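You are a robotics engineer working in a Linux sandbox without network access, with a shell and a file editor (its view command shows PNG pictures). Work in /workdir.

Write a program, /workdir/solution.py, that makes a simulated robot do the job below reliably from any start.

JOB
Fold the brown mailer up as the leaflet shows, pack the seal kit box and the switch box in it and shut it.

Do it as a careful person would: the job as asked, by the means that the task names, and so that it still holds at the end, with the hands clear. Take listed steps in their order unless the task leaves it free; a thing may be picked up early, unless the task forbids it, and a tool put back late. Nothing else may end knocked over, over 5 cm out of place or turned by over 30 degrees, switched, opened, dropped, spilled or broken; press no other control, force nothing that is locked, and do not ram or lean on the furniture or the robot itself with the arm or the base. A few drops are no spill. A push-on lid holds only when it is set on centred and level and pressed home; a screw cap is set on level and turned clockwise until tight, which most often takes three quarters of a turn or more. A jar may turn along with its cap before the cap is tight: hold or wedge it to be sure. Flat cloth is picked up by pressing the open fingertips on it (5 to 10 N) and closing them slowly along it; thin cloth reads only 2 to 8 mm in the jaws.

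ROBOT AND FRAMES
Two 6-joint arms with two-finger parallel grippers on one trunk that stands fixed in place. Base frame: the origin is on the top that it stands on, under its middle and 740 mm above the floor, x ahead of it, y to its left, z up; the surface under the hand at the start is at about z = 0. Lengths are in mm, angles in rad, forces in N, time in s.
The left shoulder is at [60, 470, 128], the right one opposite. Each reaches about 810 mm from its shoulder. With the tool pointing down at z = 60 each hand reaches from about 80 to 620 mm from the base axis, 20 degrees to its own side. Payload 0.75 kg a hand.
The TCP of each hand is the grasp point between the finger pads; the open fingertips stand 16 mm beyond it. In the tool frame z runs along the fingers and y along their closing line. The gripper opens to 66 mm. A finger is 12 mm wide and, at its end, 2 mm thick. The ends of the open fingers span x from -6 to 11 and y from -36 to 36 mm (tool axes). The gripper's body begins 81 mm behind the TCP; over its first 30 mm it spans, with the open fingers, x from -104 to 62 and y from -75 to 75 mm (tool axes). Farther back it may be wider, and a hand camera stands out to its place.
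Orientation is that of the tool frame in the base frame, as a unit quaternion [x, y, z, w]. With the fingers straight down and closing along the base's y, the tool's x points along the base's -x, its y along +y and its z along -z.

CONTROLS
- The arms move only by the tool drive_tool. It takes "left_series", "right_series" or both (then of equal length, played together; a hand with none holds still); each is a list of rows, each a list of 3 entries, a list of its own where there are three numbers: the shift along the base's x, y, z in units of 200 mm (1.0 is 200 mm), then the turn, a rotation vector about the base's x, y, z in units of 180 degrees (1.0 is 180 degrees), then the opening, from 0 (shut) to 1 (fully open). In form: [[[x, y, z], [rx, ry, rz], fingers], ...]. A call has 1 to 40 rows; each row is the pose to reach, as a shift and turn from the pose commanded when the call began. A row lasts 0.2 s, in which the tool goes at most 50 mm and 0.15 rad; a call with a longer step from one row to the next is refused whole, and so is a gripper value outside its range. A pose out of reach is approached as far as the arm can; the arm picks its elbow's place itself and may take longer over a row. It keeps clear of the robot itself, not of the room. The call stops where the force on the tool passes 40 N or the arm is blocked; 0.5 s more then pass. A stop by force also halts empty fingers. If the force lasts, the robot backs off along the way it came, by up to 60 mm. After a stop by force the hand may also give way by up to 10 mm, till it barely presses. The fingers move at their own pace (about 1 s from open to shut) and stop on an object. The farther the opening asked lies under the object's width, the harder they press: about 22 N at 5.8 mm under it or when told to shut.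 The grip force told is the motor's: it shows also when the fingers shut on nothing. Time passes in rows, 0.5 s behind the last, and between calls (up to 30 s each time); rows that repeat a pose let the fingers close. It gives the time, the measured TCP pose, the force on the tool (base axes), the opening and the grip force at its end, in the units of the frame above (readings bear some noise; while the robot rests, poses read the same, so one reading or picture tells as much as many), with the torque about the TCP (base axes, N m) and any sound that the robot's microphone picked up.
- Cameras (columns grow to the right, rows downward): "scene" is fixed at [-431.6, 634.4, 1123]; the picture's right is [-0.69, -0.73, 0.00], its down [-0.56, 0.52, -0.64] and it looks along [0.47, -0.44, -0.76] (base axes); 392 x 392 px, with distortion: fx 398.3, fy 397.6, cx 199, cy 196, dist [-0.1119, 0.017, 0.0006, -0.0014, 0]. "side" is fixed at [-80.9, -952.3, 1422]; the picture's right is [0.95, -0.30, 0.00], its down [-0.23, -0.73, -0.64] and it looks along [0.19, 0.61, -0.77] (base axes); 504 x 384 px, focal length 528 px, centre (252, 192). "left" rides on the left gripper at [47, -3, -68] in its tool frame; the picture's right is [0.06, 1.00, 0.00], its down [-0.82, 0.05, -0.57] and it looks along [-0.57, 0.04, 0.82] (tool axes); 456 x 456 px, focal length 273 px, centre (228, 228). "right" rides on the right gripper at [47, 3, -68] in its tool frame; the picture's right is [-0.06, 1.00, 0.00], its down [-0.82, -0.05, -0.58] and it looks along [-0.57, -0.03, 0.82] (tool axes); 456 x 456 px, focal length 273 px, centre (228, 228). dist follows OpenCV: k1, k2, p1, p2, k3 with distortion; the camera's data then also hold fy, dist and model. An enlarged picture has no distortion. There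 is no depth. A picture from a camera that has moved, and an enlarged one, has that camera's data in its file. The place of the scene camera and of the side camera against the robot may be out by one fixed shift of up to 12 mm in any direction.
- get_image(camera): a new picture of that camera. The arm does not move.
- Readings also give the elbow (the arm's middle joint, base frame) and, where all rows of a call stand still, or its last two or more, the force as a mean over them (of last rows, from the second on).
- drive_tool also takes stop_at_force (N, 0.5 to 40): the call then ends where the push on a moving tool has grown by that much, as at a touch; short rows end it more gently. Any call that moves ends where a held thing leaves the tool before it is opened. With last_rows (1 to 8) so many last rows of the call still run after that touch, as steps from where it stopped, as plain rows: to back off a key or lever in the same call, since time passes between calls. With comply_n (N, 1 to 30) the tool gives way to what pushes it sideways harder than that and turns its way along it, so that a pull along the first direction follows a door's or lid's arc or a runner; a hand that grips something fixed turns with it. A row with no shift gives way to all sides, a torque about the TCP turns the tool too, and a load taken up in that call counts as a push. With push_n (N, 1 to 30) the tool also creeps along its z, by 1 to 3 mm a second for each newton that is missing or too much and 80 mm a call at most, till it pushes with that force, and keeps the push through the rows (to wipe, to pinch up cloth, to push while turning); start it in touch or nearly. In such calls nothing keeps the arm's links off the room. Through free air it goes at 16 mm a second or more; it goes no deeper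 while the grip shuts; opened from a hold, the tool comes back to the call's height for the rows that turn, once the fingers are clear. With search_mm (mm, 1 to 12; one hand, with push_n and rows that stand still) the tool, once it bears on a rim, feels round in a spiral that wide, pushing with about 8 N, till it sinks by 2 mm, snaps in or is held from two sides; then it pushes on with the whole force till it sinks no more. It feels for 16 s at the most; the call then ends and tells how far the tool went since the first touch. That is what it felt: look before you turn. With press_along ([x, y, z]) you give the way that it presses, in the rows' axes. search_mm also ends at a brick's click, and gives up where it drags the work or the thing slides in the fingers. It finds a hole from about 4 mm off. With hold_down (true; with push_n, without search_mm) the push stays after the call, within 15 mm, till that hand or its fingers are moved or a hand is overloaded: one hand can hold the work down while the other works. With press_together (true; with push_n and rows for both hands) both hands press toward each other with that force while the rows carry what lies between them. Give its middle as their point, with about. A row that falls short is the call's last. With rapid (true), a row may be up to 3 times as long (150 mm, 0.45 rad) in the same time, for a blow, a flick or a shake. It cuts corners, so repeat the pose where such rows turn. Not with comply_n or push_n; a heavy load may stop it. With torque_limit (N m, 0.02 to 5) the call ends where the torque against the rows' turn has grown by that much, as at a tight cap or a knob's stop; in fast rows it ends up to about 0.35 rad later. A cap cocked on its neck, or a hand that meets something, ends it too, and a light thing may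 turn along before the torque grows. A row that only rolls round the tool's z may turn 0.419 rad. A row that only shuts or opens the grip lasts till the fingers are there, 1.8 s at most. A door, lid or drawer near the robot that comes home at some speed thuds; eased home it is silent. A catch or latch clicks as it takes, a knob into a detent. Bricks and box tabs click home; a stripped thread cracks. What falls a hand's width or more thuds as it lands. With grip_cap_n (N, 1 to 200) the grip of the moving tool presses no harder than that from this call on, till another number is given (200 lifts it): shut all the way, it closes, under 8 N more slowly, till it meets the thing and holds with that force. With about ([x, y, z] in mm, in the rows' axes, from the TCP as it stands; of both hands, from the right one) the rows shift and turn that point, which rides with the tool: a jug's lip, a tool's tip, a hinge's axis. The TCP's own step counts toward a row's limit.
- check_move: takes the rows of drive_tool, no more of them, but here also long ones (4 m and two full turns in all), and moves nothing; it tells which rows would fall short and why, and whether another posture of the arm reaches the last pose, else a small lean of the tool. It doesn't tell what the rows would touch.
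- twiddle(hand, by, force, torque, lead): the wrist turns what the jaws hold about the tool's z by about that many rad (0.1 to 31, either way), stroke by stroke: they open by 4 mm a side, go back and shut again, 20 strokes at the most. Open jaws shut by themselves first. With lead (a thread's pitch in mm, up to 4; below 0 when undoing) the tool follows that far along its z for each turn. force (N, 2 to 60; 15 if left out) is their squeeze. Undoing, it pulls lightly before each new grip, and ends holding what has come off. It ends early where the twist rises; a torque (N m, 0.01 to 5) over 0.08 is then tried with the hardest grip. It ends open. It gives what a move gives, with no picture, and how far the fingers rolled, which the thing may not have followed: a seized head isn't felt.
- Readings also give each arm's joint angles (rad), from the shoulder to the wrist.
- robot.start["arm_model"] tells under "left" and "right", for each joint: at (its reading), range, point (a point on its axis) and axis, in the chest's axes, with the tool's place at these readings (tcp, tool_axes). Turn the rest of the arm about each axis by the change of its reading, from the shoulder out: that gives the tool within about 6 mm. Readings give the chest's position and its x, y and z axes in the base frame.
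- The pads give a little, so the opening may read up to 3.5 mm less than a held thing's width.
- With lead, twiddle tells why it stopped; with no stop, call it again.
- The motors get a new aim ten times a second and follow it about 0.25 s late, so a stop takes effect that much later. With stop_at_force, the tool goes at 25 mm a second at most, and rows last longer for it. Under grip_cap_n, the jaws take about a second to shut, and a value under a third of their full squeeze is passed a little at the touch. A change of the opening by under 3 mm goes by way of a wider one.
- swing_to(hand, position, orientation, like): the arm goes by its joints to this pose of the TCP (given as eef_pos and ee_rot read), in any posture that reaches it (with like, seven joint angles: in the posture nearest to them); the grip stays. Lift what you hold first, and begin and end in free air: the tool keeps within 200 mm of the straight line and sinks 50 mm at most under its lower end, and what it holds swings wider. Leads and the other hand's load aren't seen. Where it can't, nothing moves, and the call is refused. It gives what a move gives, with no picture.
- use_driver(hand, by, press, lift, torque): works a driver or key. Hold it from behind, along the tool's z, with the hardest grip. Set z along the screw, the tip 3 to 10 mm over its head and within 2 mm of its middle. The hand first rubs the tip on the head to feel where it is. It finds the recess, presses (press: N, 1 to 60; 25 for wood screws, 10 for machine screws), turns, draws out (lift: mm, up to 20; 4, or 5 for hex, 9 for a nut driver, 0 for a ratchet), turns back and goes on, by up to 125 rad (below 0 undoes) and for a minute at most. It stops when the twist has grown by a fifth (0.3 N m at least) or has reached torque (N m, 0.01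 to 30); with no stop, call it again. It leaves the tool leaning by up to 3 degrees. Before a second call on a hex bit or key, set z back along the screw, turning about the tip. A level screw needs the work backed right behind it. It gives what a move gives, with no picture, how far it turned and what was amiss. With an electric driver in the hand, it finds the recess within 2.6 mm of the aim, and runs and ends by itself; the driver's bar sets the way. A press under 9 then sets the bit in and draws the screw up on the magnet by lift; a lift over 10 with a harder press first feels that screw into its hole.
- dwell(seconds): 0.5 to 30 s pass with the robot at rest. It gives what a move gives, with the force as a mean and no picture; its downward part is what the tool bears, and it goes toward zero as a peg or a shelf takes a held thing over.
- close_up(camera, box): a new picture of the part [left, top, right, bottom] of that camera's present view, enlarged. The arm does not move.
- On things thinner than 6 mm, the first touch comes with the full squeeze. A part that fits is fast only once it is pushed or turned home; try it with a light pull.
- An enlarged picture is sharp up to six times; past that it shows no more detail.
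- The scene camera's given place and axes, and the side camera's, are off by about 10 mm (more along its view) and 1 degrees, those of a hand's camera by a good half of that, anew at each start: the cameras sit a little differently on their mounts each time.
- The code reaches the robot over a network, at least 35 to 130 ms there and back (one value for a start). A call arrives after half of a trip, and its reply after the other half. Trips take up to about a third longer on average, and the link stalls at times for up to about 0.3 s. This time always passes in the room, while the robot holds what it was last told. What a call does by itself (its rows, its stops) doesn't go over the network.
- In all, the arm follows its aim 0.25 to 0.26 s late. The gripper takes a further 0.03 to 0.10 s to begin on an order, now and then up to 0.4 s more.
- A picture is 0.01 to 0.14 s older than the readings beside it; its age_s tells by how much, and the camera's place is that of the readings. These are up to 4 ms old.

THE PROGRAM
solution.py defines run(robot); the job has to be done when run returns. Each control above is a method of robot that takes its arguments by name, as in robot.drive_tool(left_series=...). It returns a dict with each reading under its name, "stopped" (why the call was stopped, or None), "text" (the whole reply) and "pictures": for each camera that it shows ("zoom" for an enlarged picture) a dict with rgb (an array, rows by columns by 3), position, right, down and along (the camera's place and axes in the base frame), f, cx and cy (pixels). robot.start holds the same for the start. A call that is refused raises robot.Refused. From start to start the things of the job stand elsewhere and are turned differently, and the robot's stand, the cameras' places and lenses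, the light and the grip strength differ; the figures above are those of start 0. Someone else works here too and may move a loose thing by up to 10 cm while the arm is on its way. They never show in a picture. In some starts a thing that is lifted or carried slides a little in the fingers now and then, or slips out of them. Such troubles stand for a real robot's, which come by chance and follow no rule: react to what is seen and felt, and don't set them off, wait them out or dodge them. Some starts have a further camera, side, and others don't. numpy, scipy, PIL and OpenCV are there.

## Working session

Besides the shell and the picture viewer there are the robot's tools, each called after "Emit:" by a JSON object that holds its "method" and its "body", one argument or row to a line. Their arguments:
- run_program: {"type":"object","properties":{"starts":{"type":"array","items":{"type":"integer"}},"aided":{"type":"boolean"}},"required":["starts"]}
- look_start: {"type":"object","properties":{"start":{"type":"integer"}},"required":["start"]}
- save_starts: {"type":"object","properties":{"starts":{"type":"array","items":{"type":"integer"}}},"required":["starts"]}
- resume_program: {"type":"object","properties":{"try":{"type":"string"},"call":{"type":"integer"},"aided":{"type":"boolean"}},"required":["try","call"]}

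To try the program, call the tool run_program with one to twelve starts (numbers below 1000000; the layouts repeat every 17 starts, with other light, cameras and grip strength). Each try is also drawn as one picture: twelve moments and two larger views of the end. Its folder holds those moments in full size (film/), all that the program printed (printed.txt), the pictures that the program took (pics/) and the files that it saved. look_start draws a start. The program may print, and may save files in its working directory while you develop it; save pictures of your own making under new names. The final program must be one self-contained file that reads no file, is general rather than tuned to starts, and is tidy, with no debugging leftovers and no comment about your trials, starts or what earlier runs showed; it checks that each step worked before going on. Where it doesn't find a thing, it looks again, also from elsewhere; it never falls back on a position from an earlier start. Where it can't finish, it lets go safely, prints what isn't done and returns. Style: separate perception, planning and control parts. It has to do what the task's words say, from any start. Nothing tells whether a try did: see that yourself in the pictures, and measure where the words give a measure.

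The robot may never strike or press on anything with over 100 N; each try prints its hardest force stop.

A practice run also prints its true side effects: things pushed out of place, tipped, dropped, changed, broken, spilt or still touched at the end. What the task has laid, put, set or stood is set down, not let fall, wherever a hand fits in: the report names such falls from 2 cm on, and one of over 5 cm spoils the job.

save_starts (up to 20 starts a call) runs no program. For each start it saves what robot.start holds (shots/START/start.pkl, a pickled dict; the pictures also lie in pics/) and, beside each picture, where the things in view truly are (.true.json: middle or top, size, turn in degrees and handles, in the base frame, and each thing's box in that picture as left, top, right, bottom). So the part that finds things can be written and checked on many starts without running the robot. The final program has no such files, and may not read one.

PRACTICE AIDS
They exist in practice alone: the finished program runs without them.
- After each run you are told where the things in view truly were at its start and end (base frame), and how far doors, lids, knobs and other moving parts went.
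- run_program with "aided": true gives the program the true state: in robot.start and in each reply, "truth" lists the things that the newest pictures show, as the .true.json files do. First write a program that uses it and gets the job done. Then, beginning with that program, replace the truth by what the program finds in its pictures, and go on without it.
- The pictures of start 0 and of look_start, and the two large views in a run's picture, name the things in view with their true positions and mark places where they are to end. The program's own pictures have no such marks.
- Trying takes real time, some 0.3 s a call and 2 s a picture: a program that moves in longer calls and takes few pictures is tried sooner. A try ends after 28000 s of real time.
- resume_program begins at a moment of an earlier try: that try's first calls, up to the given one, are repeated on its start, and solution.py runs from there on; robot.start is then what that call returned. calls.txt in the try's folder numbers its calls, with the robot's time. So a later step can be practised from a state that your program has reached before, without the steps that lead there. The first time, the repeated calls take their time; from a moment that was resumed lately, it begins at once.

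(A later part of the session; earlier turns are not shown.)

```bash
cd /workdir; cat dev/base.py dev/kin.py dev/ctl.py dev/blank.py dev/model.py
```

```text
import numpy as np, cv2, json, pickle, time
from scipy.spatial.transform import Rotation as Rot
np.set_printoptions(precision=1,suppress=True,linewidth=160)
def unit(v):
    v=np.asarray(v,float); return v/np.linalg.norm(v)
def frame(z,y):
    z=unit(z); y=np.asarray(y,float); y=unit(y-z*(y@z)); return np.column_stack([np.cross(y,z),y,z])
def rv(R): return Rot.from_matrix(R).as_rotvec()
def rm(v): return Rot.from_rotvec(v).as_matrix()
def proj(p,P):
    d=np.array(P,float)-p['position']
    z=d@p['along']; return np.stack([p['cx']+p['f']*(d@p['right'])/z, p['cy']+p['f']*(d@p['down'])/z],-1)
def things(r):
    t=r.get('truth') or []
    if isinstance(t,dict): t=t['things']
    return {x['name'].replace('brown mailer ',''):x for x in t}
class Bot:
    def __init__(s,robot):
        s.r=robot; s.last=robot.start; s.cmd={}; s.g={}; s.log=[]
        for h in ('left','right'):
            s.cmd[h]=s.pose(h); s.g[h]=1.0
    def pose(s,h):
        return np.array(s.last[h+'_eef_pos']),Rot.from_quat(s.last[h+'_ee_rot']).as_matrix()
    def q(s,h): return np.array(s.last[h+'_joint angles'])
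    def swing(s,h,p,R):
        s.last=s.r.swing_to(hand=h,position=[float(x) for x in p],orientation=Rot.from_matrix(R).as_quat().tolist())
        s.cmd[h]=(np.array(p,float),R); return s.last
    def drive(s,paths,step=30,astep=0.12,hold=0,**kw):
        # paths: hand -> list of (p,R,g)
        n=max(len(v) for v in paths.values())
        cur={h:(s.cmd[h][0],s.cmd[h][1],s.g[h]) for h in paths}
        rows={h:[] for h in paths}
        for i in range(n):
            tg={}
            for h,v in paths.items():
                w=v[min(i,len(v)-1)]
                tg[h]=(cur[h][0] if w[0] is None else np.array(w[0],float),cur[h][1] if w[1] is None else w[1],cur[h][2] if len(w)<3 or w[2] is None else w[2])
            k=max(1,*[int(np.ceil(max(np.linalg.norm(tg[h][0]-cur[h][0])/step,np.linalg.norm(rv(tg[h][1]@cur[h][1].T))/astep)-1e-6)) for h in paths])
            for h in paths:
                d=rv(tg[h][1]@cur[h][1].T)
                for j in range(1,k+1):
                    rows[h].append((cur[h][0]+(tg[h][0]-cur[h][0])*j/k,rm(d*j/k)@cur[h][1],tg[h][2]))
            cur=tg
        for h in paths: rows[h]+= [rows[h][-1]]*hold
        N=len(next(iter(rows.values())))
        for a in range(0,N,40):
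            args={}
            for h in paths:
                p0,R0=s.cmd[h]
                args[h+'_series']=[[((p-p0)/200).tolist(),(rv(R@R0.T)/np.pi).tolist(),float(g)] for p,R,g in rows[h][a:a+40]]
            s.last=s.r.drive_tool(**args,**kw)
            for h in paths:
                p,R,g=rows[h][a:a+40][-1]; s.cmd[h]=(p,R); s.g[h]=g
            if s.last['stopped']:
                print('STOPPED',s.last['stopped'])
                for h in paths: s.cmd[h]=s.pose(h)
                break
        return s.last
    def go(s,h,p=None,R=None,g=None,**kw): return s.drive({h:[(p,R,g)]},**kw)
    def pic(s,cam,box=None):
        if box is not None:
            H,W=s.r.start['pictures'][cam]['rgb'].shape[:2] if cam in s.r.start['pictures'] else {'scene':(392,392),'side':(384,504)}.get(cam,(456,456))
            box=[np.clip(box[0],0,W-10),np.clip(box[1],0,H-10),np.clip(box[2],10,W),np.clip(box[3],10,H)]
        r=s.r.get_image(camera=cam) if box is None else s.r.close_up(camera=cam,box=[int(round(x)) for x in box])
        s.lastpic=r
        return r['pictures']['zoom' if box is not None else cam]
SIDE={'left':-1.0,'right':1.0}
def rotx(a): c,s=np.cos(a),np.sin(a); return np.array([[1,0,0],[0,c,-s],[0,s,c]])
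def roty(a): c,s=np.cos(a),np.sin(a); return np.array([[c,0,s],[0,1,0],[-s,0,c]])
def rotz(a): c,s=np.cos(a),np.sin(a); return np.array([[c,-s,0],[s,c,0],[0,0,1]])
QLO=np.array([-3.054,-1.815,0.035,-3.054,-1.8326,-3.054]); QHI=np.array([3.054,1.2217,3.1067,3.054,2.199,3.054])
LT=199.7
def q6(q): return np.array(q)[[0,1,3,4,5,6]]
def fk_all(h,q):
    s=SIDE[h]; S=np.array([60,-470*s,128.])
    R1=rotz(s*q[0]); R2=R1@roty(q[1]); E=S+R2@[59.55,0,300]
    R3=R2@roty(q[2]); W=E+R3@[0,0,300]; R4=R3@rotz(s*q[3]); R5=R4@roty(q[4]); R6=R5@rotz(s*q[5])
    P=W+R6@[0,0,LT]
    axes=[np.array([0,0,s]),R1[:,1],R1[:,1],s*R3[:,2],R4[:,1],s*R5[:,2]]
    return P,R6,[S,S,E,W,W,W],axes
def fk(h,q): return fk_all(h,q)[:2]
def ik(h,P,R,flip=False):
    s=SIDE[h]; S=np.array([60,-470*s,128.]); W=np.asarray(P,float)-R[:,2]*LT-S
    az=np.arctan2(W[1],W[0]); r=np.hypot(W[0],W[1]); d=np.hypot(r,W[2]); a=np.hypot(59.55,300); b=300; off=np.arctan2(59.55,300)
    c=(d*d-a*a-b*b)/(2*a*b)
    if abs(c)>1: return None
    e=np.arccos(c); th=np.arctan2(r,W[2])-np.arctan2(b*np.sin(e),a+b*np.cos(e))
    q1,q2=th-off,e+off
    M=(rotz(az)@roty(q1+q2)).T@R
    q4=np.arccos(np.clip(M[2,2],-1,1)); q3=np.arctan2(M[1,2],M[0,2]); q5=np.arctan2(M[2,1],-M[2,0])
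    if flip: q4=-q4; q3=q3-np.pi*np.sign(q3); q5=q5-np.pi*np.sign(q5)
    return np.array([s*az,q1,q2,s*q3,q4,s*q5])
def margin(q): return -1 if q is None else float(min((q-QLO).min(),(QHI-q).min()))
COMP=1/np.array([130,490,600,42,100,20])
def log(*a):
    with open('log.txt','a') as f: print(*a,file=f)
def gtorque(h,q):
    P,R,pts,ax=fk_all(h,q); S,E,W=pts[0],pts[2],pts[3]
    ms=[(0.79,(S+E)/2+(E-S)*0.2,1),(0.32,E+(W-E)*.35,2),(0.41,E+(W-E)*.84,3),(0.115,W+R[:,2]*47,4),(0.42,W+R@[-34,0,95],5),(0.18,W+R@[0,0,145],5)]
    tau=np.zeros(6)
    for m,c,k in ms:
        for j in range(k+1): tau[j]+=ax[j]@np.cross((c-pts[j])/1000,[0,0,-9.81*m])
    return tau
SAG=np.radians([0,.21,.118,.4,.35,0]); FR0=np.radians([.2,.6,.3,.2,.28,.28]); FR1=np.radians([0,.082,.08,0,0,0])
TIP=np.array([2.5,0,16.])
class Arm:
    def __init__(s,h,x):
        s.h=h; s.x=np.array(x); s.S=np.array([60,-470*SIDE[h],0]); s.sg=np.zeros(6); s.g=1.0; s.bias=np.zeros(6); s.load=np.zeros(3)
    def true(s,q):
        P,R=fk(s.h,q+s.x[:6]); Rb=rm(s.x[12:15]); return s.S+Rb@(P-s.S)+s.x[15:18],Rb@R
    def joints(s,P,R,flip=None):
        Rb=rm(s.x[12:15]); Q=[ik(s.h,Rb.T@(P-s.x[15:18]-s.S)+s.S,Rb.T@R,f) for f in (False,True)]
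        if Q[0] is None: raise ValueError('out of reach %s %s'%(s.h,P))
        q=Q[flip] if flip is not None else min(Q,key=lambda q:np.abs(q-s.x[:6]-s.qd).sum())
        return q-s.x[:6]
    def ff(s,q):
        G=gtorque(s.h,q); return q-SAG*G+s.sg*(FR0+FR1*np.abs(G))+s.bias
    def step(s,q):
        P,R,pts,ax=fk_all(s.h,q+s.x[:6]); P=P+R@TIP
        b=np.array([a@np.cross((P-p)/1000,s.load) for p,a in zip(pts,ax)])*COMP
        d=q+b-s.qd-s.bias; s.bias=b; s.sg=np.clip(s.sg+d/np.radians(.08),-1,1); s.qd=q; return fk(s.h,s.ff(q))
class Rig:
    def __init__(s,robot,cal):
        s.hist=[]; s.r=robot; s.last=robot.start; s.A={h:Arm(h,cal[h]) for h in SIDE}
        for h,a in s.A.items(): a.qd=s.q(h); a.cmd=fk(h,a.ff(a.qd)); a.des=a.true(a.qd)
    def q(s,h): return q6(s.last[h+'_joint angles'])
    def pose(s,h): return s.A[h].true(s.q(h))
    def tip(s,h,pt=TIP): P,R=s.pose(h); return P+R@pt
    def force(s,h): return np.array(s.last[h+'_wrist_force'])
    def swing(s,h,p,R,pt=TIP,flip=0):
        a=s.A[h]; P=np.array(p,float)-R@pt; q=a.joints(P,R,flip); a.qd=s.q(h); c=a.step(q); qc=a.ff(q)
        s.last=s.r.swing_to(hand=h,position=c[0].tolist(),orientation=Rot.from_matrix(c[1]).as_quat().tolist(),like=[qc[0],qc[1],0,*qc[2:]])
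        a.cmd=c; a.des=(P,R)
    def drive(s,paths,step=20,astep=0.1,hold=0,pt=TIP,**kw):
        n=max(len(v) for v in paths.values()); pts={h:(pt[h] if isinstance(pt,dict) else pt) for h in paths}
        cur={h:(s.A[h].des[0]+s.A[h].des[1]@pts[h],s.A[h].des[1],s.A[h].g) for h in paths}
        rows={h:[] for h in paths}
        for i in range(n):
            tg={}
            for h,v in paths.items():
                w=v[min(i,len(v)-1)]
                tg[h]=(cur[h][0] if w[0] is None else np.array(w[0],float),cur[h][1] if len(w)<2 or w[1] is None else w[1],cur[h][2] if len(w)<3 or w[2] is None else w[2])
            k=max(1,*[int(np.ceil(max(np.linalg.norm(tg[h][0]-cur[h][0])/step,np.linalg.norm(rv(tg[h][1]@cur[h][1].T))/astep)-1e-6)) for h in paths])
            for h in paths:
                d=rv(tg[h][1]@cur[h][1].T)
                for j in range(1,k+1):
                    R=rm(d*j/k)@cur[h][1]; rows[h].append((cur[h][0]+(tg[h][0]-cur[h][0])*j/k-R@pts[h],R,tg[h][2]))
            cur=tg
        for h in paths: rows[h]+=[rows[h][-1]]*hold
        N=len(next(iter(rows.values())))
        for b in range(0,N,40):
            args={}; end={}
            for h in paths:
                a=s.A[h]; p0,R0=a.cmd; L=[]
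                for P,R,g in rows[h][b:b+40]:
                    c=a.step(a.joints(P,R)); L.append([((c[0]-p0)/200).tolist(),(rv(c[1]@R0.T)/np.pi).tolist(),float(g)])
                args[h+'_series']=L; a.cmd=c; a.des=(P,R); a.g=g
            s.last=s.r.drive_tool(**args,**kw)
            if s.last['stopped']:
                log('STOPPED',s.last['stopped'][:110])
                for h in paths: a=s.A[h]; a.qd=s.q(h); a.sg[:]=0; a.bias[:]=0; a.cmd=fk(h,a.qd); a.des=a.true(a.qd)
                return False
        ex=[l for l in s.last['text'].split('\n') if not l.startswith(('left','right','chest','time','stops so'))]
        if ex: log('  NOTE',ex)
        s.hist.append(dict(cmd={h:a.cmd for h,a in s.A.items()},last={k:x for k,x in s.last.items() if k not in('pictures','text','truth')}))
        return True
    def go(s,h,p=None,R=None,g=None,**kw): return s.drive({h:[(p,R,g)]},**kw)
    def pic(s,cam,box=None):
        if box is not None:
            H,W={'scene':(392,392),'side':(384,504)}.get(cam,(456,456))
            box=[np.clip(box[0],0,W-10),np.clip(box[1],0,H-10),np.clip(box[2],10,W),np.clip(box[3],10,H)]
        r=s.r.get_image(camera=cam) if box is None else s.r.close_up(camera=cam,box=[int(round(x)) for x in box])
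        s.lastpic=r
        return r['pictures']['zoom' if box is not None else cam]
    def zoom(s,cam,P,half):
        p=s.fixed[cam]; x,y=proj(p,P); w=p['f']*half/np.linalg.norm(p['position']-P)
        return s.pic(cam,[x-w,y-w,x+w,y+w])
def true_pose(T):
    A=[];Bb=[]
    ref={'brown mailer':(0,0),'back wall':(95.5,0),'lid':(189.6,0),'tuck flap':(279.7,0),'left outer wall':(0,132.4),'right outer wall':(0,-132.4),'left wall top':(0,169.9),'right wall top':(0,-169.9),'left inner wall':(0,206.5),'right inner wall':(0,-206.5),'left lid wing':(189.6,112.5),'right lid wing':(189.6,-112.5),'left back ear':(94.2,122.6),'right back ear':(94.2,-122.6),'front wall':(-95,0)}
    for k,x in ref.items():
        if k in T and T[k]['centre'][2]<3: A.append(x);Bb.append(T[k]['centre'][:2])
    if len(A)<3:
        t=T['brown mailer']; return np.r_[t['centre'][:2],0.],rotz(np.radians(t['yaw']+90))
    A=np.array(A,float);Bb=np.array(Bb,float); a=A-A.mean(0); b=Bb-Bb.mean(0)
    th=np.arctan2((a[:,0]*b[:,1]-a[:,1]*b[:,0]).sum(),(a*b).sum()); R=rotz(th)
    t=Bb.mean(0)-R[:2,:2]@A.mean(0)
    return np.array([t[0],t[1],0]),R
def short(n): return ''.join(w[0] for w in n.split()) if ' ' in n else n
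def ang(r,only=None):
    T=things(r); m=T.get('brown mailer')
    return ('M%s %s t%s '%([int(x) for x in m['centre']],int(m['yaw']),m['tilt']) if m else '')+' '.join('%s=%g'%(short(k),round(t['now'],1) if abs(t['now'])<10 else round(t['now'])) for k,t in sorted(T.items()) if 'now' in t and abs(t['now'])>0.25)
def _sym(half): return half+[(u,-v) for u,v in half[::-1]]
WING=[(132.5,87),(133,91),(138,103),(146,114.5),(157,126),(170,137),(184,145.4),(222,145.4),(242.5,87)]
EAR=[(65,95),(65,149),(67,152),(112,152),(126,128),(127,95)]
HALF=([(310,0),(310,64),(308,72),(301,79.5),(292,82.3),(249,82.3),(249,87)]+WING[::-1]+[(129.5,87),(129.5,95)]+EAR[::-1]+[(61.5,95),(61.5,166.3),(57.5,166.3),(57,239),(44,239),(43,242),(23,242),(22,239),(-22,239),(-23,242),(-43,242),(-44,239),(-57,239),(-57.5,166.3),(-61.5,166.3),(-61.5,95)]+[(-u,v) for u,v in EAR]+[(-129,95),(-129,10),(-122,7),(-119,0)])
OUT=np.array(_sym(HALF),float)
SLOTS=[np.array([(a*19.5,b*89),(a*45.5,b*89),(a*45.5,b*94.5),(a*19.5,b*94.5)]) for a in(1,-1) for b in (1,-1)]
def box_poly(u0,u1,v0,v1): return [(u0,v0),(u1,v0),(u1,v1),(u0,v1)]
def mirrored(poly,su,sv): return [(su*u,sv*v) for u,v in poly]
def both_halves(half): return half+[(u,-v) for u,v in half[::-1]]
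def panel_table():
    """name -> (parent, outward direction, distance of the crease from the middle, outline)"""
    T={'base':(None,None,0,box_poly(-61.5,61.5,-98.3,98.3)),
       'back':('base',(1,0),61.5,box_poly(61.5,129.5,-95,95)),
       'lid':('back',(1,0),129.5,box_poly(129.5,249,-87,87)),
       'tuck':('lid',(1,0),249,both_halves([(310,64),(308,72),(301,79.5),(292,82.3),(249,82.3)])),
       'front':('base',(-1,0),61.5,both_halves([(-61.5,95),(-129,95),(-129,10),(-122,7)]))}
    inner=[(57,173.2),(57,239),(44,239),(43,242),(23,242),(22,239)]
    for n,s in (('left',1),('right',-1)):
        T[n+' wing']=('lid',(0,s),87,mirrored(WING,1,s))
        T[n+' back ear']=('back',(0,s),95,mirrored(EAR,1,s))
        T[n+' front ear']=('front',(0,s),95,mirrored(EAR,-1,s))
        T[n+' outer']=('base',(0,s),98.3,mirrored(box_poly(-61.5,61.5,98.3,166.3),1,s))
        T[n+' top']=(n+' outer',(0,s),166.3,mirrored(box_poly(-57.5,57.5,166.3,173.2),1,s))
        T[n+' inner']=(n+' top',(0,s),173.2,mirrored(inner,1,s)+mirrored(inner[::-1],-1,s))
    return T
PANELS=panel_table()
TRUTH_NAME={'back':'back wall','front':'front wall','lid':'lid','tuck':'tuck flap'}
for _n in ('left','right'):
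    TRUTH_NAME.update({_n+' wing':_n+' lid wing',_n+' back ear':_n+' back ear',_n+' front ear':_n+' front ear',_n+' outer':_n+' outer wall',_n+' top':_n+' wall top',_n+' inner':_n+' inner wall'})
def panel_frames(A):
    F={'base':(np.eye(3),np.zeros(3))}
    for n,(par,d,off,_) in PANELS.items():
        if par is None: continue
        d=np.array([*d,0.]); R=rm(np.cross(d,[0,0,1])*np.radians(A.get(n,0))); h=d*off+[0,0,1.5]
        Rp,tp=F[par]; F[n]=(Rp@R,tp+Rp@(h-R@h))
    return F
def hull_points(V,step=8):
    from scipy.spatial import ConvexHull
    V=np.array(V,float); out=[]
    for a,b,c in V[ConvexHull(V).simplices]:
        n=int(max(np.linalg.norm(b-a),np.linalg.norm(c-a),np.linalg.norm(c-b))/step)+1
        out+=[a+(b-a)*i/n+(c-a)*j/n for i in range(n+1) for j in range(n+1-i)]
    out=np.array(out); _,k=np.unique(np.round(out/(step/2)),axis=0,return_index=True); return np.vstack([out[k],V])
def cuboid(x,y,z): return [(a,b,c) for a in x for b in y for c in z]
def finger_hull(gap,s):
    return [(2.5+a*min(6+.305*d,27),s*(gap/2+y),16-d) for d in (0,70,90) for a in(-1,1) for y in (.087*d,2+.4*d)]
BODY={'rail':cuboid((-28,28),(-75,75),(-81,-111)),'cam':cuboid((35,66),(-20,20),(-60,-100)),'d405':cuboid((-110,-20),(-25,25),(-81,-150)),'motor':cuboid((-35,35),(-35,35),(-111,-215))}
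```

```bash
cd /workdir; cat dev/exp.py; cat dev/e10.py
```

```text
def rad(a): return np.radians(a)
def aim(d,x):
    z=-unit(d); x=np.array(x,float); x=unit(x-z*(x@z)); return np.column_stack([x,np.cross(z,x),z])
class Exp:
    def __init__(s,robot,S):
        s.r=robot; s.B=Rig(robot,{h:CAL[S,h]['x'] for h in SIDE}); s.B.fixed=robot.start['pictures']; s.locate(robot.start)
    def locate(s,r=None):
        s.c,s.M=s.r.box if s.r.start.get('dry') else true_pose(things(r or s.B.last))
    def drag(s,goal,yaw,swing=True):
        B=s.B; s.locate(); c0=s.c.copy(); d=np.r_[goal,0]-c0; rot=rad(yaw)-np.arctan2(s.M[1,0],s.M[0,0])
        Rs={h:aim((0,-.15*SIDE[h],1),(-1,0,0)) for h in SIDE}; ps={h:s.W(20,-135*SIDE[h],0) for h in SIDE}
        if swing:
            for h in SIDE: B.swing(h,ps[h]+[0,0,80],Rs[h])
        B.drive({h:[(ps[h]+[0,0,60],Rs[h],0),(ps[h]+[0,0,12],),(ps[h]+[0,0,4],)] for h in SIDE})
        for h in SIDE: B.A[h].load=np.array([0,0,-20.])
        B.drive({h:[(None,)] for h in SIDE},hold=1)
        way={h:[(c0+d*t+rotz(rot*t)@(ps[h]-c0)+[0,0,4],) for t in (.33,.67,1)] for h in SIDE}
        for h in SIDE: B.A[h].load+=unit(way[h][0][0]-ps[h]-[0,0,4])*.4*20
        B.drive(way,step=6)
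        for h in SIDE: B.A[h].load=np.zeros(3)
        B.drive({h:[(B.tip(h)+[0,0,80],)] for h in SIDE})
        if s.r.start.get('dry'): s.r.box=(np.r_[goal,0.],rotz(rad(yaw)))
        s.locate(); s.st('dragged','left')
    def W(s,*p): return s.c+s.M@np.array(p[0] if len(p)==1 else p,float)
    def st(s,tag,h,pt=TIP):
        B=s.B; log('%.0f'%B.last['time'],tag,s.M.T@(B.tip(h,pt)-s.c),(s.M.T@B.force(h)).round(),'gap',B.last[h+'_finger_gap'],B.last[h+'_grip_force'],ang(B.last))
    def expect(s,**A):
        if s.r.start.get('dry'): s.r.angles.update({k.replace('_',' '):v for k,v in A.items()})
    def look(s,half=220):
        for cam in s.B.fixed:
            if cam in('scene','side'): s.B.zoom(cam,s.W(40,0,50),half)
    def span(s,h,hinge,n,r,xs,tilts=(28,45),swing=True):
        B=s.B; A=B.A[h]; n=np.array([*n,0.]); hinge=np.array([*hinge,0.]); Z=np.array([0,0,1.])
        x=np.array([*xs,0.]); sy=np.sign(np.cross(-Z,x)@n)
        def RR(t): return s.M@aim(Z*np.cos(rad(t))-n*np.sin(rad(t)),x)
        G=min(66,r+5); F=np.array([2.5,-sy*(G/2+.5),16]); P=lambda d,z: s.W(hinge+n*(r+d-G-1)+Z*z)
        if swing: B.swing(h,P(4,90),RR(-2.6),pt=F)
        for amax in tilts:
            B.drive({h:[(P(4,30),RR(-2.6),G/66),(P(4,12),),(P(4,7),),(P(4,3.6),)]},pt=F); s.st('hover',h,F)
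            B.go(h,P(0,3.3),pt=F,step=2); s.st('in',h,F)
            A.load=np.array([0,0,-20.]); B.go(h,P(0,3),RR(-2.2),pt=F); s.st('load',h,F)
            B.go(h,None,None,(G-3)/66,pt=F,hold=1,grip_cap_n=8); s.st('grip',h,F)
            way=[(P(0,3+1.5*np.sin(rad(a))),RR(a-2.2),(G-3-a*.08)/66) for a in np.linspace(0,amax,int(amax/7)+1)[1:]]
            B.drive({h:way},pt=F,astep=.14); s.st('amax',h,F)
            A.load=np.zeros(3); B.go(h,P(0,8),None,1.0,pt=F); s.st('open',h,F)
            B.drive({h:[(P(2,30),)]},pt=F); s.st('up',h,F); s.locate()
        B.go(h,P(2,90),RR(0),pt=F)
    def hold(s,h,p,d,x,swing=True,load=16):
        B=s.B; R=s.M@aim(d,x); p=np.array([*p,3.])
        if swing: B.swing(h,s.W(p+[0,0,110]),R)
        B.drive({h:[(s.W(p+[0,0,110]),R,0),(s.W(p+[0,0,15]),),(s.W(p+[0,0,6]),),(s.W(p+[0,0,1]),)]})
        B.A[h].load=np.array([0,0,-load]); B.go(h); s.st('hold',h)
def arc(r,a,v): return np.array([61.5+r*np.cos(rad(a))+2*np.sin(rad(a)),v,1.5+r*np.sin(rad(a))-2*np.cos(rad(a))])
import os,copy
class Counted:
    def __init__(s,robot,n=0): s.robot=robot; s.n=n; s.start=robot.start; s.Refused=robot.Refused
    def __getattr__(s,k):
        if k in('box','angles'): return getattr(s.robot,k)
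        f=getattr(s.robot,k)
        def call(**kw): s.n+=1; return f(**kw)
        return call
def staged(robot,S,stages,resume=None):
    dry=robot.start.get('dry'); R=robot if dry else Counted(robot); names=[f.__name__ for f in stages]; k0=0
    if resume:
        D=pickle.load(open('/workdir/runs/%s/ck_%s.pkl'%resume,'rb')); E=thaw(D['E']); E.r=E.B.r=R; k0=names.index(resume[1]) if resume[1] in names and resume[1]!='s_end' else 0; R.n=D['n']
        if dry: robot.q={h:E.B.A[h].ff(E.B.A[h].qd) for h in SIDE}; robot.gap={h:66*E.B.A[h].g for h in SIDE}; robot.box=(E.c,E.M); robot.angles.update(D['angles'])
    else: E=Exp(R,S)
    for f in stages[k0:]:
        if not dry:
            E.r=E.B.r=None; E.B.hist=[]; angles_now=dict(E.__dict__.get('A',{})); E.B.lastpic=None
            T=things(E.B.last); A=angles_now|{n:T[t]['now'] for n,t in TRUTH_NAME.items() if t in T}; E.A=A
            pickle.dump(dict(E=dict(E=E.__dict__|{'B':E.B.__dict__|{'A':{h:a.__dict__ for h,a in E.B.A.items()}}}),n=R.n,angles=A),open('ck_%s.pkl'%f.__name__,'wb')); E.r=E.B.r=R
        log('#### %s at call %d'%(f.__name__,R.n)); f(E)
def thaw(d):
    mk=lambda C,x:(lambda o:(o.__dict__.update(x),o)[1])(C.__new__(C))
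    x=d['E']; return mk(Exp,x|{'B':mk(Rig,x['B']|{'A':{h:mk(Arm,a) for h,a in x['B']['A'].items()}})})
def pinch_pose(E,hinge,n,xs,th,r):
    n=np.array([*n,0.]); d=n*np.cos(rad(th))+np.array([0,0,np.sin(rad(th))])
    return E.W(np.array([*hinge,1.5])+d*r),E.M@aim(d,(*xs,0))

def on_panel(E,name,A,pt,d,xs=1,box=None):
    """tool pose that holds a panel at pt (flat coordinates), the body lying toward d in the panel's plane"""
    c,M=box or (E.c,E.M); R,t=panel_frames({k.replace('_',' '):v for k,v in A.items()})[name]; d=np.array([*d,0.])
    return c+M@(t+R@[*pt,1.5]),M@R@aim(d,xs*np.cross([0,0,1],d))
def tween(keys,n):
    out=[]
    for a,b in zip(keys,keys[1:]):
        k=max(1,int(np.ceil(np.abs(np.subtract(b,a)).max()/n))); out+=[np.add(a,np.subtract(b,a)*j/k) for j in range(1,k+1)]
    return out
def angles(E):
    if E.r.start.get('dry'): return dict(E.r.angles)
    E.A=getattr(E,'A',{})
    for r in (E.B.lastpic,E.B.last):
        T=things(r or {}); E.A.update({n:T[t]['now'] for n,t in TRUTH_NAME.items() if t in T})
    return E.A
def move_box(E,h,c,yaw,goal,gyaw,z=0):
    B=E.B; Z=np.array([0,0,1.]); R=lambda a:aim(Z,(np.cos(rad(a)),np.sin(rad(a)),0)); c=np.r_[c[:2],0]; goal=np.r_[goal[:2],0]
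    B.swing(h,c+Z*100,R(yaw)); B.drive({h:[(c+Z*40,None,1),(c+Z*14,),(c+Z*5,)]}); B.go(h,None,None,0,hold=4,grip_cap_n=15); E.st('box',h)
    B.drive({h:[(c+Z*120,),(goal+Z*120,R(gyaw)),(goal+Z*(z+25),),(goal+Z*(z+10),),(goal+Z*(z+5),)]},step=30); B.go(h,None,None,.9,hold=3); B.go(h,goal+Z*130,step=30)
def lean(a,b,roll,s=1): return aim((np.tan(rad(a)),s*np.tan(rad(b)),1),(np.cos(rad(roll)),s*np.sin(rad(roll)),0))
def press(E,h,p,ln,load=18):
    B=E.B; s=-SIDE[h]; R=E.M@lean(*ln,s); p=E.W(p[0],s*p[1],p[2]); Z=np.array([0,0,1.])
    B.swing(h,p+Z*130,R); B.drive({h:[(p+Z*100,R,0),(p+Z*15,),(p+Z*6,),(p+Z*1,)]},step=30)
    B.A[h].load=np.array([0,0,-load]); B.go(h); E.st('hold',h)
def unpress(E,h):
    B=E.B; B.A[h].load=np.zeros(3); B.drive({h:[(B.tip(h)+[0,0,25],),(B.tip(h)+[0,0,130],)]},step=30)
EARKEYS={1:[(-14,-3,48,58),(30,-4,33,42),(70,-22,10,40),(110,-25,6,40),(158,-31,4,42)],-1:[(-14,0,6,20),(70,0,10,20),(158,5,16,20)]}
def poke_ear(E,h,end):
    """end: +1 back ear, -1 front ear"""
    B=E.B; s=-SIDE[h]; side='left' if s>0 else 'right'; wall='back' if end>0 else 'front'; name='%s %s ear'%(side,wall); A=dict(angles(E)); K=EARKEYS[end]
    def at(k,back=0):
        R,t=panel_frames(A|{name:k[0]})[name]; T=E.M@lean(*k[1:],s); return E.W(t+R@[end*(61.5+56),s*(95+46),1.5-12])+T[:,2]*(26-back),T,0
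    B.drive({h:[(at(K[0],110)[0]+[0,0,20],*at(K[0])[1:]),at(K[0],50),at(K[0])]},step=30); E.st('behind',h)
    for a,b in zip(K,K[1:]):
        E.expect(**{name:b[0]}); B.drive({h:[at(k) for k in tween([a,b],12)]},astep=.14); E.st('ear%d'%b[0],h)
    B.last=E.r.dwell(seconds=2); E.expect(**{name:90}); end_=(80,*K[-2][1:])
    B.drive({h:[at(k) for k in tween([K[-1],end_],16)]+[at(end_,90)]},astep=.14,step=30); E.st('off',h)
def s_park(E):
    E.locate(); move_box(E,'right',(209,-170),123,(400,-340),180)
def s_back(E):
    B=E.B; h='left'; be=rad(41); d=(np.sin(be),np.cos(be)); p0=np.array([61.5+36,95+40])
    def pp(th,ep,back=0,box=None): return on_panel(E,'left back ear',dict(back=th,left_back_ear=ep),p0+back*np.array(d),d,-1,box)
    B.go(h,B.tip(h)+[0,0,40]); B.swing(h,*pp(12,46,100)); B.drive({h:[(*pp(0,46,50),1),(*pp(0,46),1)]}); E.st('fork',h)
    B.go(h,None,None,0,hold=5,grip_cap_n=200); E.st('pinched',h)
    E.expect(back=90,left_back_ear=0); B.drive({h:[pp(*k) for k in tween([(0,46),(45,30),(90,2)],6)]},astep=.14); E.st('up',h)
    box=(np.array([230,25,0.]),rotz(rad(-12))); up=lambda p:(p[0]+[0,0,25],p[1]); here=pp(90,2); E.c,E.M=box
    if E.r.start.get('dry'): E.r.box=box
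    B.drive({h:[up(here),up(pp(90,2)),pp(90,2)]},step=12); E.st('moved',h)
    E.expect(back=146,left_back_ear=-15); B.drive({h:[pp(*k) for k in tween([(90,2),(147,-19)],6)]},astep=.14); E.st('over',h)
    B.last=E.r.dwell(seconds=20); E.st('dwell',h)
    E.expect(back=84,left_back_ear=0); B.drive({h:[pp(*k) for k in tween([(147,-19),(86,0)],6)]},astep=.14)
    B.go(h,None,None,.5,hold=4); E.st('free',h); B.drive({h:[pp(86,0,90)]}); E.st('away',h)
def s_move(E):
    B=E.B; h='left'; E.locate(); th=angles(E)['front']
    pp=lambda r,box=None: on_panel(E,'front',dict(front=th),(-61.5-r,40),(-1,0),-1,box)
    B.swing(h,*pp(150)); B.drive({h:[(*pp(90),.6),(*pp(37),.6)]}); B.go(h,None,None,0,hold=4); E.st('pinched',h)
    box=(np.array([240,0,0.]),np.eye(3))
    if E.r.start.get('dry'): E.r.box=box
    B.go(h,*pp(38,box),step=12); B.go(h,None,None,.5,hold=3); B.go(h,*pp(130,box)); E.locate(); E.st('moved',h)
def s_rears(E):
    press(E,'left',(-10,112,3),(-3,10,0)); E.B.swing('right',E.W(-70,-170,170),lean(0,6,20,-1))
    poke_ear(E,'right',-1); poke_ear(E,'right',1); E.look(170)
def s_lears(E):
    unpress(E,'left'); E.B.go('left',E.W(-50,170,170)); E.locate(); press(E,'right',(-10,116,3),(-3,14,0))
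    poke_ear(E,'left',-1); poke_ear(E,'left',1); E.look(170)
def s_end(E): pass
def run(robot): staged(robot,4,[s_park,s_back,s_move,s_rears,s_lears,s_end],('019_start4','s_back_'))
```

View /workdir/start0/pics/000_scene.png

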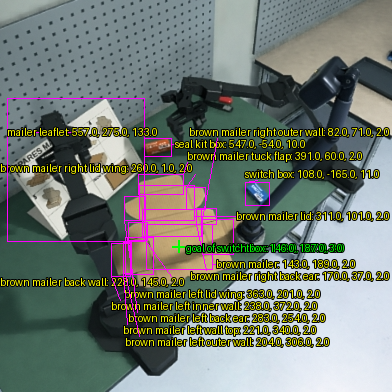

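```bash
cd /workdir; ls start0 start0/pics view pics runs/020_start4 runs/020_start4/* | head -100; cat dev/e8.py dev/e9.py; cat tools/dry.py tools/opt.py; python tools/layouts.py
```

```text
runs/020_start4/calls.txt
runs/020_start4/ck_s_back.pkl
runs/020_start4/ck_s_move.pkl
runs/020_start4/ck_s_park.pkl
runs/020_start4/ck_s_rears.pkl
runs/020_start4/film.png
runs/020_start4/log.txt
runs/020_start4/printed.txt
runs/020_start4/solution.py

pics:

runs/020_start4:
calls.txt
ck_s_back.pkl
ck_s_move.pkl
ck_s_park.pkl
ck_s_rears.pkl
film
film.png
log.txt
printed.txt
solution.py

runs/020_start4/film:
00_160s.png
01_181s.png
02_192s.png
03_202s.png
04_213s.png
05_226s.png
06_226s.png
07_238s.png
08_262s.png
09_277s.png
10_292s.png
11_304s.png

start0:
pics

start0/pics:
000_left.json
000_left.png
000_right.json
000_right.png
000_scene.json
000_scene.png
000_side.json
000_side.png

view:
a.png
all_scene.png
all_side.png
def s_span(E):
    E.B.swing('right',[250,-250,200],frame([0,0,-1],[0,1,0]))
    E.span('left',(-61.5,35),(-1,0),67.5,(0,1)); E.expect(front=20); E.locate()
def s_pinch(E):
    B=E.B; h='left'; pp=lambda th,r: pinch_pose(E,(-61.5,35),(-1,0),(0,1),th,r)
    B.drive({h:[(*pp(80,110),1),(*pp(42,90),1),(*pp(42,38),1)]}); E.st('fork',h)
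    B.go(h,None,None,0,hold=5,grip_cap_n=200); E.st('pinched',h); cur=42
    for mx,dw in [(75,0),(95,0),(115,0),(115,20),(130,0),(130,0),(146,0),(146,20)]:
        way=[pp(a,37) for a in np.linspace(cur,mx,int((mx-cur)/7)+2)[1:]]
        B.drive({h:way},astep=.14,hold=1); E.st('max%d'%mx,h)
        if mx in(95,146) and not dw: E.look(130)
        if dw: B.last=E.r.dwell(seconds=dw); E.st('dwelt',h)
        cur=.65*(mx-17)+5; way=[pp(a,37) for a in np.linspace(mx,cur,int((mx-cur)/7)+2)[1:]]
        B.drive({h:way},astep=.14); B.go(h,None,None,.8,hold=4); E.st('   free',h); E.locate()
        B.go(h,*pp(cur,38)); B.go(h,None,None,0,hold=5)
    B.go(h,None,None,.8,hold=4); B.go(h,*pp(cur,110)); B.last=E.r.dwell(seconds=20); E.st('end',h)
def s_end(E): pass
def run(robot): staged(robot,4,[s_span,s_pinch,s_end])
def s_earspan(E):
    E.locate(); E.B.go('left',E.W(-40,60,170))
    E.span('left',(90,95),(0,1),57,(1,0)); E.expect(left_back_ear=22); E.locate()
def s_back(E):
    B=E.B; h='left'; be=rad(38); d=(np.sin(be),np.cos(be)); p0=np.array([93.5,131])
    def pp(th,ep,back=0,box=None): return on_panel(E,'left back ear',dict(back=th,left_back_ear=ep),p0+back*np.array(d),d,1,box)
    B.go(h,B.tip(h)+[0,0,90]); B.swing(h,*pp(25,48,110),flip=1); B.drive({h:[(*pp(0,48,50),1),(*pp(0,48),1)]}); E.st('fork',h)
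    B.go(h,None,None,0,hold=5,grip_cap_n=200); E.st('pinched',h)
    for keys in ([(0,48),(20,40)],[(20,40),(45,20)],[(45,20),(70,5),(90,0)]):
        E.expect(back=keys[-1][0],left_back_ear=keys[-1][1]); B.drive({h:[pp(*k) for k in tween(keys,6)]},astep=.14); E.st(str(keys[-1]),h)
    E.look(200); box=(np.array([230,0,0.]),np.eye(3))
    if E.r.start.get('dry'): E.r.box=box
    B.go(h,*pp(90,0,0,box),step=10); E.c,E.M=box
    E.st('moved',h); E.expect(back=140,left_back_ear=-15)
    B.drive({h:[pp(*k) for k in tween([(90,0),(115,-5),(142,-15)],6)]},astep=.14); E.st('over',h); E.look(200)
    for k in range(2): B.last=E.r.dwell(seconds=20); E.st('dwell',h)
    E.expect(back=88,left_back_ear=0); B.drive({h:[pp(*k) for k in tween([(142,-15),(115,-5),(88,0)],6)]},astep=.14)
    B.go(h,None,None,.5,hold=4); E.st('free',h); B.go(h,*pp(88,0,60)); E.st('away',h); E.look(200)
def s_end(E): pass
def run(robot): staged(robot,4,[s_earspan,s_back,s_end],('018_start4','s_end'))
# offline kinematic dry run: python tools/dry.py START [draw indices]
import sys; exec(open('/workdir/tools/layouts.py').read().split("if __name__")[0])
SOL=open('/workdir/solution.py').read(); exec(SOL)
from scipy.spatial import cKDTree, ConvexHull
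S=int(sys.argv[1]); os.makedirs('/tmp/dry',exist_ok=True); os.chdir('/tmp/dry'); open('log.txt','w').close()
BP={k:hull_points(v,10) for k,v in BODY.items()}; F0=hull_points(finger_hull(0,1),6)
def grip_pts(P,R,gap):
    f=F0+[0,gap/2,0]; parts=dict(BP,finger=np.vstack([f,f*[1,-1,1]])); return {k:P+v@R.T for k,v in parts.items()}
def poly_pts(poly,st=4):
    poly=np.array(poly,np.float32); g=np.mgrid[poly[:,0].min():poly[:,0].max()+1:st,poly[:,1].min():poly[:,1].max()+1:st].reshape(2,-1).T
    return np.array([(u,v,1.5) for u,v in g if cv2.pointPolygonTest(poly,(float(u),float(v)),False)>=0])
PP={n:poly_pts(t[3]) for n,t in PANELS.items()}
class Fake:
    class Refused(Exception): pass
    def __init__(s):
        s.start=pickle.load(open(f'/workdir/shots/{S}/start.pkl','rb')); s.T=truth(S)
        s.start['truth']=[dict(t) for t in s.T.values()]; s.q={h:q6(s.start[h+'_joint angles']) for h in SIDE}; s.gap={h:66. for h in SIDE}; s.t=0; s.n=0; s.frames=[]; s.angles={}; s.start['dry']=True
        s.box=true_pose(s.T); s.cal={h:Arm(h,CAL.get((S,h),{'x':[0]*18})['x']) for h in SIDE}
    def reply(s):
        r=dict(s.start); r.update(stopped=None,text='',time=s.t)
        for h in SIDE:
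            q=s.q[h]; r[h+'_joint angles']=[q[0],q[1],0,*q[2:]]; r[h+'_finger_gap']=s.gap[h]
        return r
    def solve(s,h,P,R,ref):
        c=[q for q in (ik(h,P,R),ik(h,P,R,True)) if q is not None]
        if not c: print('  UNREACHABLE',h,P); return ref
        return min(c,key=lambda q:np.abs(q-ref).sum())
    def clear(s,hs):
        G={}; out={}
        for h in SIDE:
            P,R=s.cal[h].true(s.q[h]-(0)); G[h]=grip_pts(P,R,s.gap[h]); _,_,pts,_=fk_all(h,s.q[h])
            G[h]['arm']=np.vstack([np.linspace(pts[2],pts[3],16),np.linspace(pts[0],pts[2],10)])
        rad=lambda k:35 if k=='arm' else 0
        c,M=s.box; F=panel_frames(s.angles)
        trees={n:cKDTree((PP[n]@F[n][0].T+F[n][1])@M.T+c) for n in PANELS if (PP[n]@F[n][0].T+F[n][1])[:,2].max()>5}
        L=s.T.get('mailer leaflet')
        for h in hs:
            o='left' if h=='right' else 'right'; to={k:cKDTree(v) for k,v in G[o].items()}
            for k,v in G[h].items():
                def put(n,d): 
                    if d<out.get(n,(1e9,))[0]: out[n]=(d,h[0]+'.'+k)
                if k!='finger': put('table',v[:,2].min()-rad(k))
                put('mast',np.hypot(v[:,0],v[:,1]).min()-22-rad(k))
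                if k!='arm': put('base',(np.hypot(v[:,0]-60,np.abs(v[:,1])-470)-70+np.maximum(v[:,2]-170,0)).min())
                for k2,t in to.items(): put('hands',t.query(v)[0].min()-rad(k)-rad(k2))
                if L:
                    w=(v-[*L['centre'][:2],0])@rotz(np.radians(L['yaw'])); d=np.maximum(np.maximum(np.abs(w[:,0])-210,(np.abs(w[:,1])-96+w[:,2]*.36)*.94),w[:,2]-265); put('leaflet',d.min()-rad(k))
                vv=v if k!='finger' else v[np.linalg.norm(v-s.cal[h].true(s.q[h])[0],axis=1)>s.gap[h]/2+25]
                for n,t in trees.items(): put(n,t.query(vv)[0].min()-rad(k)-1.5)
        return out
    def report(s,kind,Q,out):
        s.n+=1; txt=''
        for h,q in Q.items():
            q=np.array(q); txt+=' %s q=%s marg %.2f |q4| %.2f step %.2f'%(h[0],np.array2string(q[-1],precision=1),min(margin(x) for x in q),np.abs(q[:,4]).min(),np.abs(np.diff(q,axis=0)).max() if len(q)>1 else 0)
        print(s.n,kind,txt,' '.join('%s:%d(%s)'%(k,d,w) for k,(d,w) in out.items() if d<(40 if k in('hands','mast','leaflet','base') else 12)))
        s.frames.append(({h:(*s.cal[h].true(s.q[h]),s.gap[h],fk_all(h,s.q[h])[2]) for h in SIDE},dict(s.angles),s.box))
    def swing_to(s,hand,position,orientation,like=None):
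        s.q[hand]=s.solve(hand,np.array(position),Rot.from_quat(orientation).as_matrix(),q6(like) if like else s.q[hand]); s.report('swing',{hand:[s.q[hand]]},s.clear([hand])); return s.reply()
    def drive_tool(s,**kw):
        hs=[h for h in SIDE if h+'_series' in kw]; base={h:fk(h,s.q[h]) for h in hs}; Q={h:[s.q[h]] for h in hs}; out={}
        n=len(kw[hs[0]+'_series']); s.t+=.2*n+.6
        for i in range(n):
            for h in hs:
                d,r,g=kw[h+'_series'][i]; s.q[h]=s.solve(h,base[h][0]+200*np.array(d),rm(np.pi*np.array(r))@base[h][1],s.q[h]); Q[h].append(s.q[h]); s.gap[h]=66*g
            if i%3==2 or i==n-1:
                for k,v in s.clear(hs).items():
                    if (k not in PANELS or i==n-1) and v[0]<out.get(k,(1e9,))[0]: out[k]=v
        s.report('drive%d'%n,Q,out); return s.reply()
    def dwell(s,seconds): return s.reply()
    def get_image(s,camera): return dict(pictures={camera:s.start['pictures'].get(camera)},truth=s.start['truth'])
    def close_up(s,camera,box): return dict(pictures={'zoom':s.start['pictures'].get(camera)},truth=s.start['truth'])
def draw(fr,tag):
    H,A,(c,M)=fr; F=panel_frames(A); ims=[]
    for ax in ([[0,-1,0],[-1,0,0]],[[1,0,0],[0,0,-1]],[[0,-1,0],[0,0,-1]]):
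        ax=np.array(ax,float); im=np.full((230 if ax[1,2] else 330,420,3),255,np.uint8); o=np.array([210,200 if ax[1,2] else 190])
        px=lambda P:np.round(((np.array(P)-c)@M)@ax.T*.55+o).astype(np.int32)
        for n,t in PANELS.items():
            P=np.c_[np.array(t[3]),np.full(len(t[3]),1.5)]@F[n][0].T+F[n][1]; cv2.polylines(im,[px(P@M.T+c)],True,(0,110,200),1,cv2.LINE_AA)
        for h,(P,R,gap,pts) in H.items():
            col=(200,0,0) if h=='left' else (0,140,0)
            for V in list(BODY.values())+[finger_hull(gap,1),finger_hull(gap,-1)]: cv2.polylines(im,[cv2.convexHull(px(P+np.array(V)@R.T))],True,col,1,cv2.LINE_AA)
            cv2.polylines(im,[px([pts[0],pts[2],pts[3]])],False,col,2)
        cv2.line(im,*map(tuple,px([(0,0,0),(0,0,500)])),(90,90,90),12)
        ims.append(im)
    im=np.vstack(ims); cv2.putText(im,tag,(5,20),0,.6,(0,0,0),2); return im
R_=Fake(); run(R_)
if len(sys.argv)>2:
    cv2.imwrite('/workdir/view/a.png',mont([draw(R_.frames[int(i)-1],i) for i in sys.argv[2].split(',')],4))
# clearance / joint-margin evaluation of tool paths (offline design aid)
exec(open('/workdir/tools/layouts.py').read().split("if __name__")[0])
for _f in ('blank','model','exp'): exec(open(f'/workdir/dev/{_f}.py').read())
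from scipy.spatial import cKDTree
from scipy.ndimage import distance_transform_edt
BP={k:hull_points(v,14) for k,v in BODY.items()}; F0=hull_points(finger_hull(0,1),7)
DT={}
for n,t in PANELS.items():
    im=np.zeros((800,800),np.uint8); cv2.fillPoly(im,[np.round(np.array(t[3])[:,::-1]+400).astype(np.int32)],1); DT[n]=distance_transform_edt(1-im)
def gpts(tip,R,gap):
    P=tip-R@TIP; f=F0+[0,gap/2,0]; f=np.vstack([f,f*[1,-1,1]]); return {k:P+v@R.T for k,v in dict(BP,finger=f).items()}
def armpts(h,q): p=fk_all(h,q)[2]; return np.vstack([np.linspace(p[2],p[3],10),np.linspace(p[0],p[2],8)])
def ev(h,tip,R,gap,A,box,skip=(),other=None,leaf=None,flip=False):
    q=ik(h,tip-R@TIP,R,flip); out={}
    if q is None: return None,{'reach':-100}
    out['joint']=margin(q)*50; out['q4']=(abs(q[4])-.15)*50
    G=gpts(tip,R,gap); c,M=box; F=panel_frames(A); keys=list(G); V=np.vstack([G[k] for k in keys]); lab=np.concatenate([[i]*len(G[k]) for i,k in enumerate(keys)]); fin=lab==keys.index('finger')
    L=(V-c)@M
    for n in PANELS:
        Rp,tp=F[n]
        if abs(Rp[2,2])>.999 and abs(tp[2])<1: continue
        w=(L-tp)@Rp; i=np.clip(np.round(w[:,:2]+400).astype(int),0,799); d=np.hypot(DT[n][i[:,0],i[:,1]],np.maximum(np.abs(w[:,2]-1.5)-3,0))
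        d=np.where(d<.1,-1,d)
        if n in skip: d=d[~fin]; l=lab[~fin]
        else: l=lab
        out[n+'.'+keys[l[d.argmin()]]]=d.min()-(d<0).sum()*.3
    out['table']=V[~fin,2].min()-3
    ap=armpts(h,q)
    out['mast']=min(np.hypot(V[:,0],V[:,1]).min()-22,np.hypot(ap[:,0],ap[:,1]).min()-57)-15
    out['base']=(np.hypot(V[:,0]-60,np.abs(V[:,1])-470)-70+np.maximum(V[:,2]-170,0)).min()
    if other is not None: out['hands']=other.query(V[::2])[0].min()-20
    if leaf:
        w=(V-[*leaf['centre'][:2],0])@rotz(np.radians(leaf['yaw'])); out['leaflet']=np.maximum(np.maximum(np.abs(w[:,0])-210,(np.abs(w[:,1])-96+w[:,2]*.36)*.94),w[:,2]-265).min()-10
    return q,out
def tree(tip,R,gap=0): return cKDTree(np.vstack(list(gpts(tip,R,gap).values())))
def worst(h,path,verbose=False,**kw):
    """path: (tip,R,gap,angles,box)"""
    W={}; last=None
    for p in path:
        q,o=ev(h,*p,**kw)
        if q is not None and last is not None and np.abs(q-last).max()>2.5: o['wrap']=-50
        last=q
        if verbose: print(None if q is None else q.round(1),{k:int(v) for k,v in o.items() if v<verbose})
        for k,v in o.items(): W[k]=min(W.get(k,1e9),v)
    return W
def score(W,cap=25): return -sum(np.exp(-min(v,cap)/6) for v in W.values())
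def climb(f,x0,sig,n=400,lo=None,hi=None,seed=0):
    g=np.random.default_rng(seed); x=np.array(x0,float); best=f(x)
    for i in range(n):
        y=x+g.normal(size=len(x))*sig*(g.random(len(x))<.4)*(1-.8*i/n)
        if lo is not None: y=np.clip(y,lo,hi)
        s=f(y)
        if s>best: x,best=y,s
    return x,best
class EE:
    def __init__(s,x,y,a): s.c=np.array([x,y,0.]); s.M=rotz(np.radians(a)); s.box=(s.c,s.M)
    def W(s,*p): return s.c+s.M@np.array(p[0] if len(p)==1 else p,float)
def show(W,lim=25): print({k:int(v) for k,v in sorted(W.items(),key=lambda t:t[1]) if v<lim})
0 [143. 189.] -27 ([557.0, 275.0], -80.0) [([547.0, -54.0], -113.0), ([108.0, -165.0], 169.0)]
1 [ 82. 182.] -11 ([551.0, 142.0], -89.0) [([326.0, -86.0], -62.0), ([188.0, -144.0], 117.0)]
2 [ 82. 188.] 11 ([553.0, 84.0], -87.0) [([211.0, -99.0], 115.0), ([132.0, -270.0], -127.0)]
3 [125. 156.] -15 ([551.0, 41.0], -90.0) [([416.0, -326.0], 2.0), ([240.0, -191.0], -142.0)]
4 [162. 155.] 4 ([592.0, 127.0], -91.0) [([463.0, -213.0], 146.0), ([209.0, -170.0], -57.0)]
5 [125. 182.] -11 ([555.0, 252.0], -84.0) [([406.0, -217.0], -101.0), ([340.0, -40.0], -179.0)]
6 [112. 167.] -15 ([527.0, 259.0], -93.0) [([366.0, -305.0], 7.0), ([299.0, -63.0], 157.0)]
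7 [141. 142.] -17 ([601.0, 129.0], -91.0) [([421.0, 5.0], -151.0), ([334.0, -280.0], -82.0)]
8 [133.  65.] 7 ([556.0, 91.0], -102.0) [([520.0, -277.0], 65.0), ([172.0, -226.0], 140.0)]
9 [132. 111.] -4 ([561.0, 190.0], -89.0) [([592.0, -302.0], -86.0), ([360.0, -72.0], 12.0)]
10 [ 98. 174.] 29 ([554.0, 166.0], -86.0) [([350.0, -30.0], 21.0), ([353.0, -274.0], -153.0)]
11 [149. 117.] 17 ([542.0, 269.0], -80.0) [([509.0, -143.0], 15.0), ([363.0, -149.0], 144.0)]
12 [117. 144.] 6 ([550.0, 92.0], -105.0) [([609.0, -262.0], 22.0), ([283.0, -120.0], -173.0)]
13 [150. 200.] -35 ([610.0, 148.0], -90.0) [([365.0, -125.0], -134.0), ([147.0, -182.0], 30.0)]
14 [252. -17.] 148 None [([119.0, 280.0], 3.0), ([182.0, 430.0], 98.0)]
15 [174. 175.] -14 None [([343.0, -131.0], 17.0), ([274.0, -260.0], 27.0)]
16 [ 84. 179.] -34 ([588.0, 90.0], -89.0) [([416.0, -77.0], -118.0), ([265.0, -206.0], -25.0)]
```

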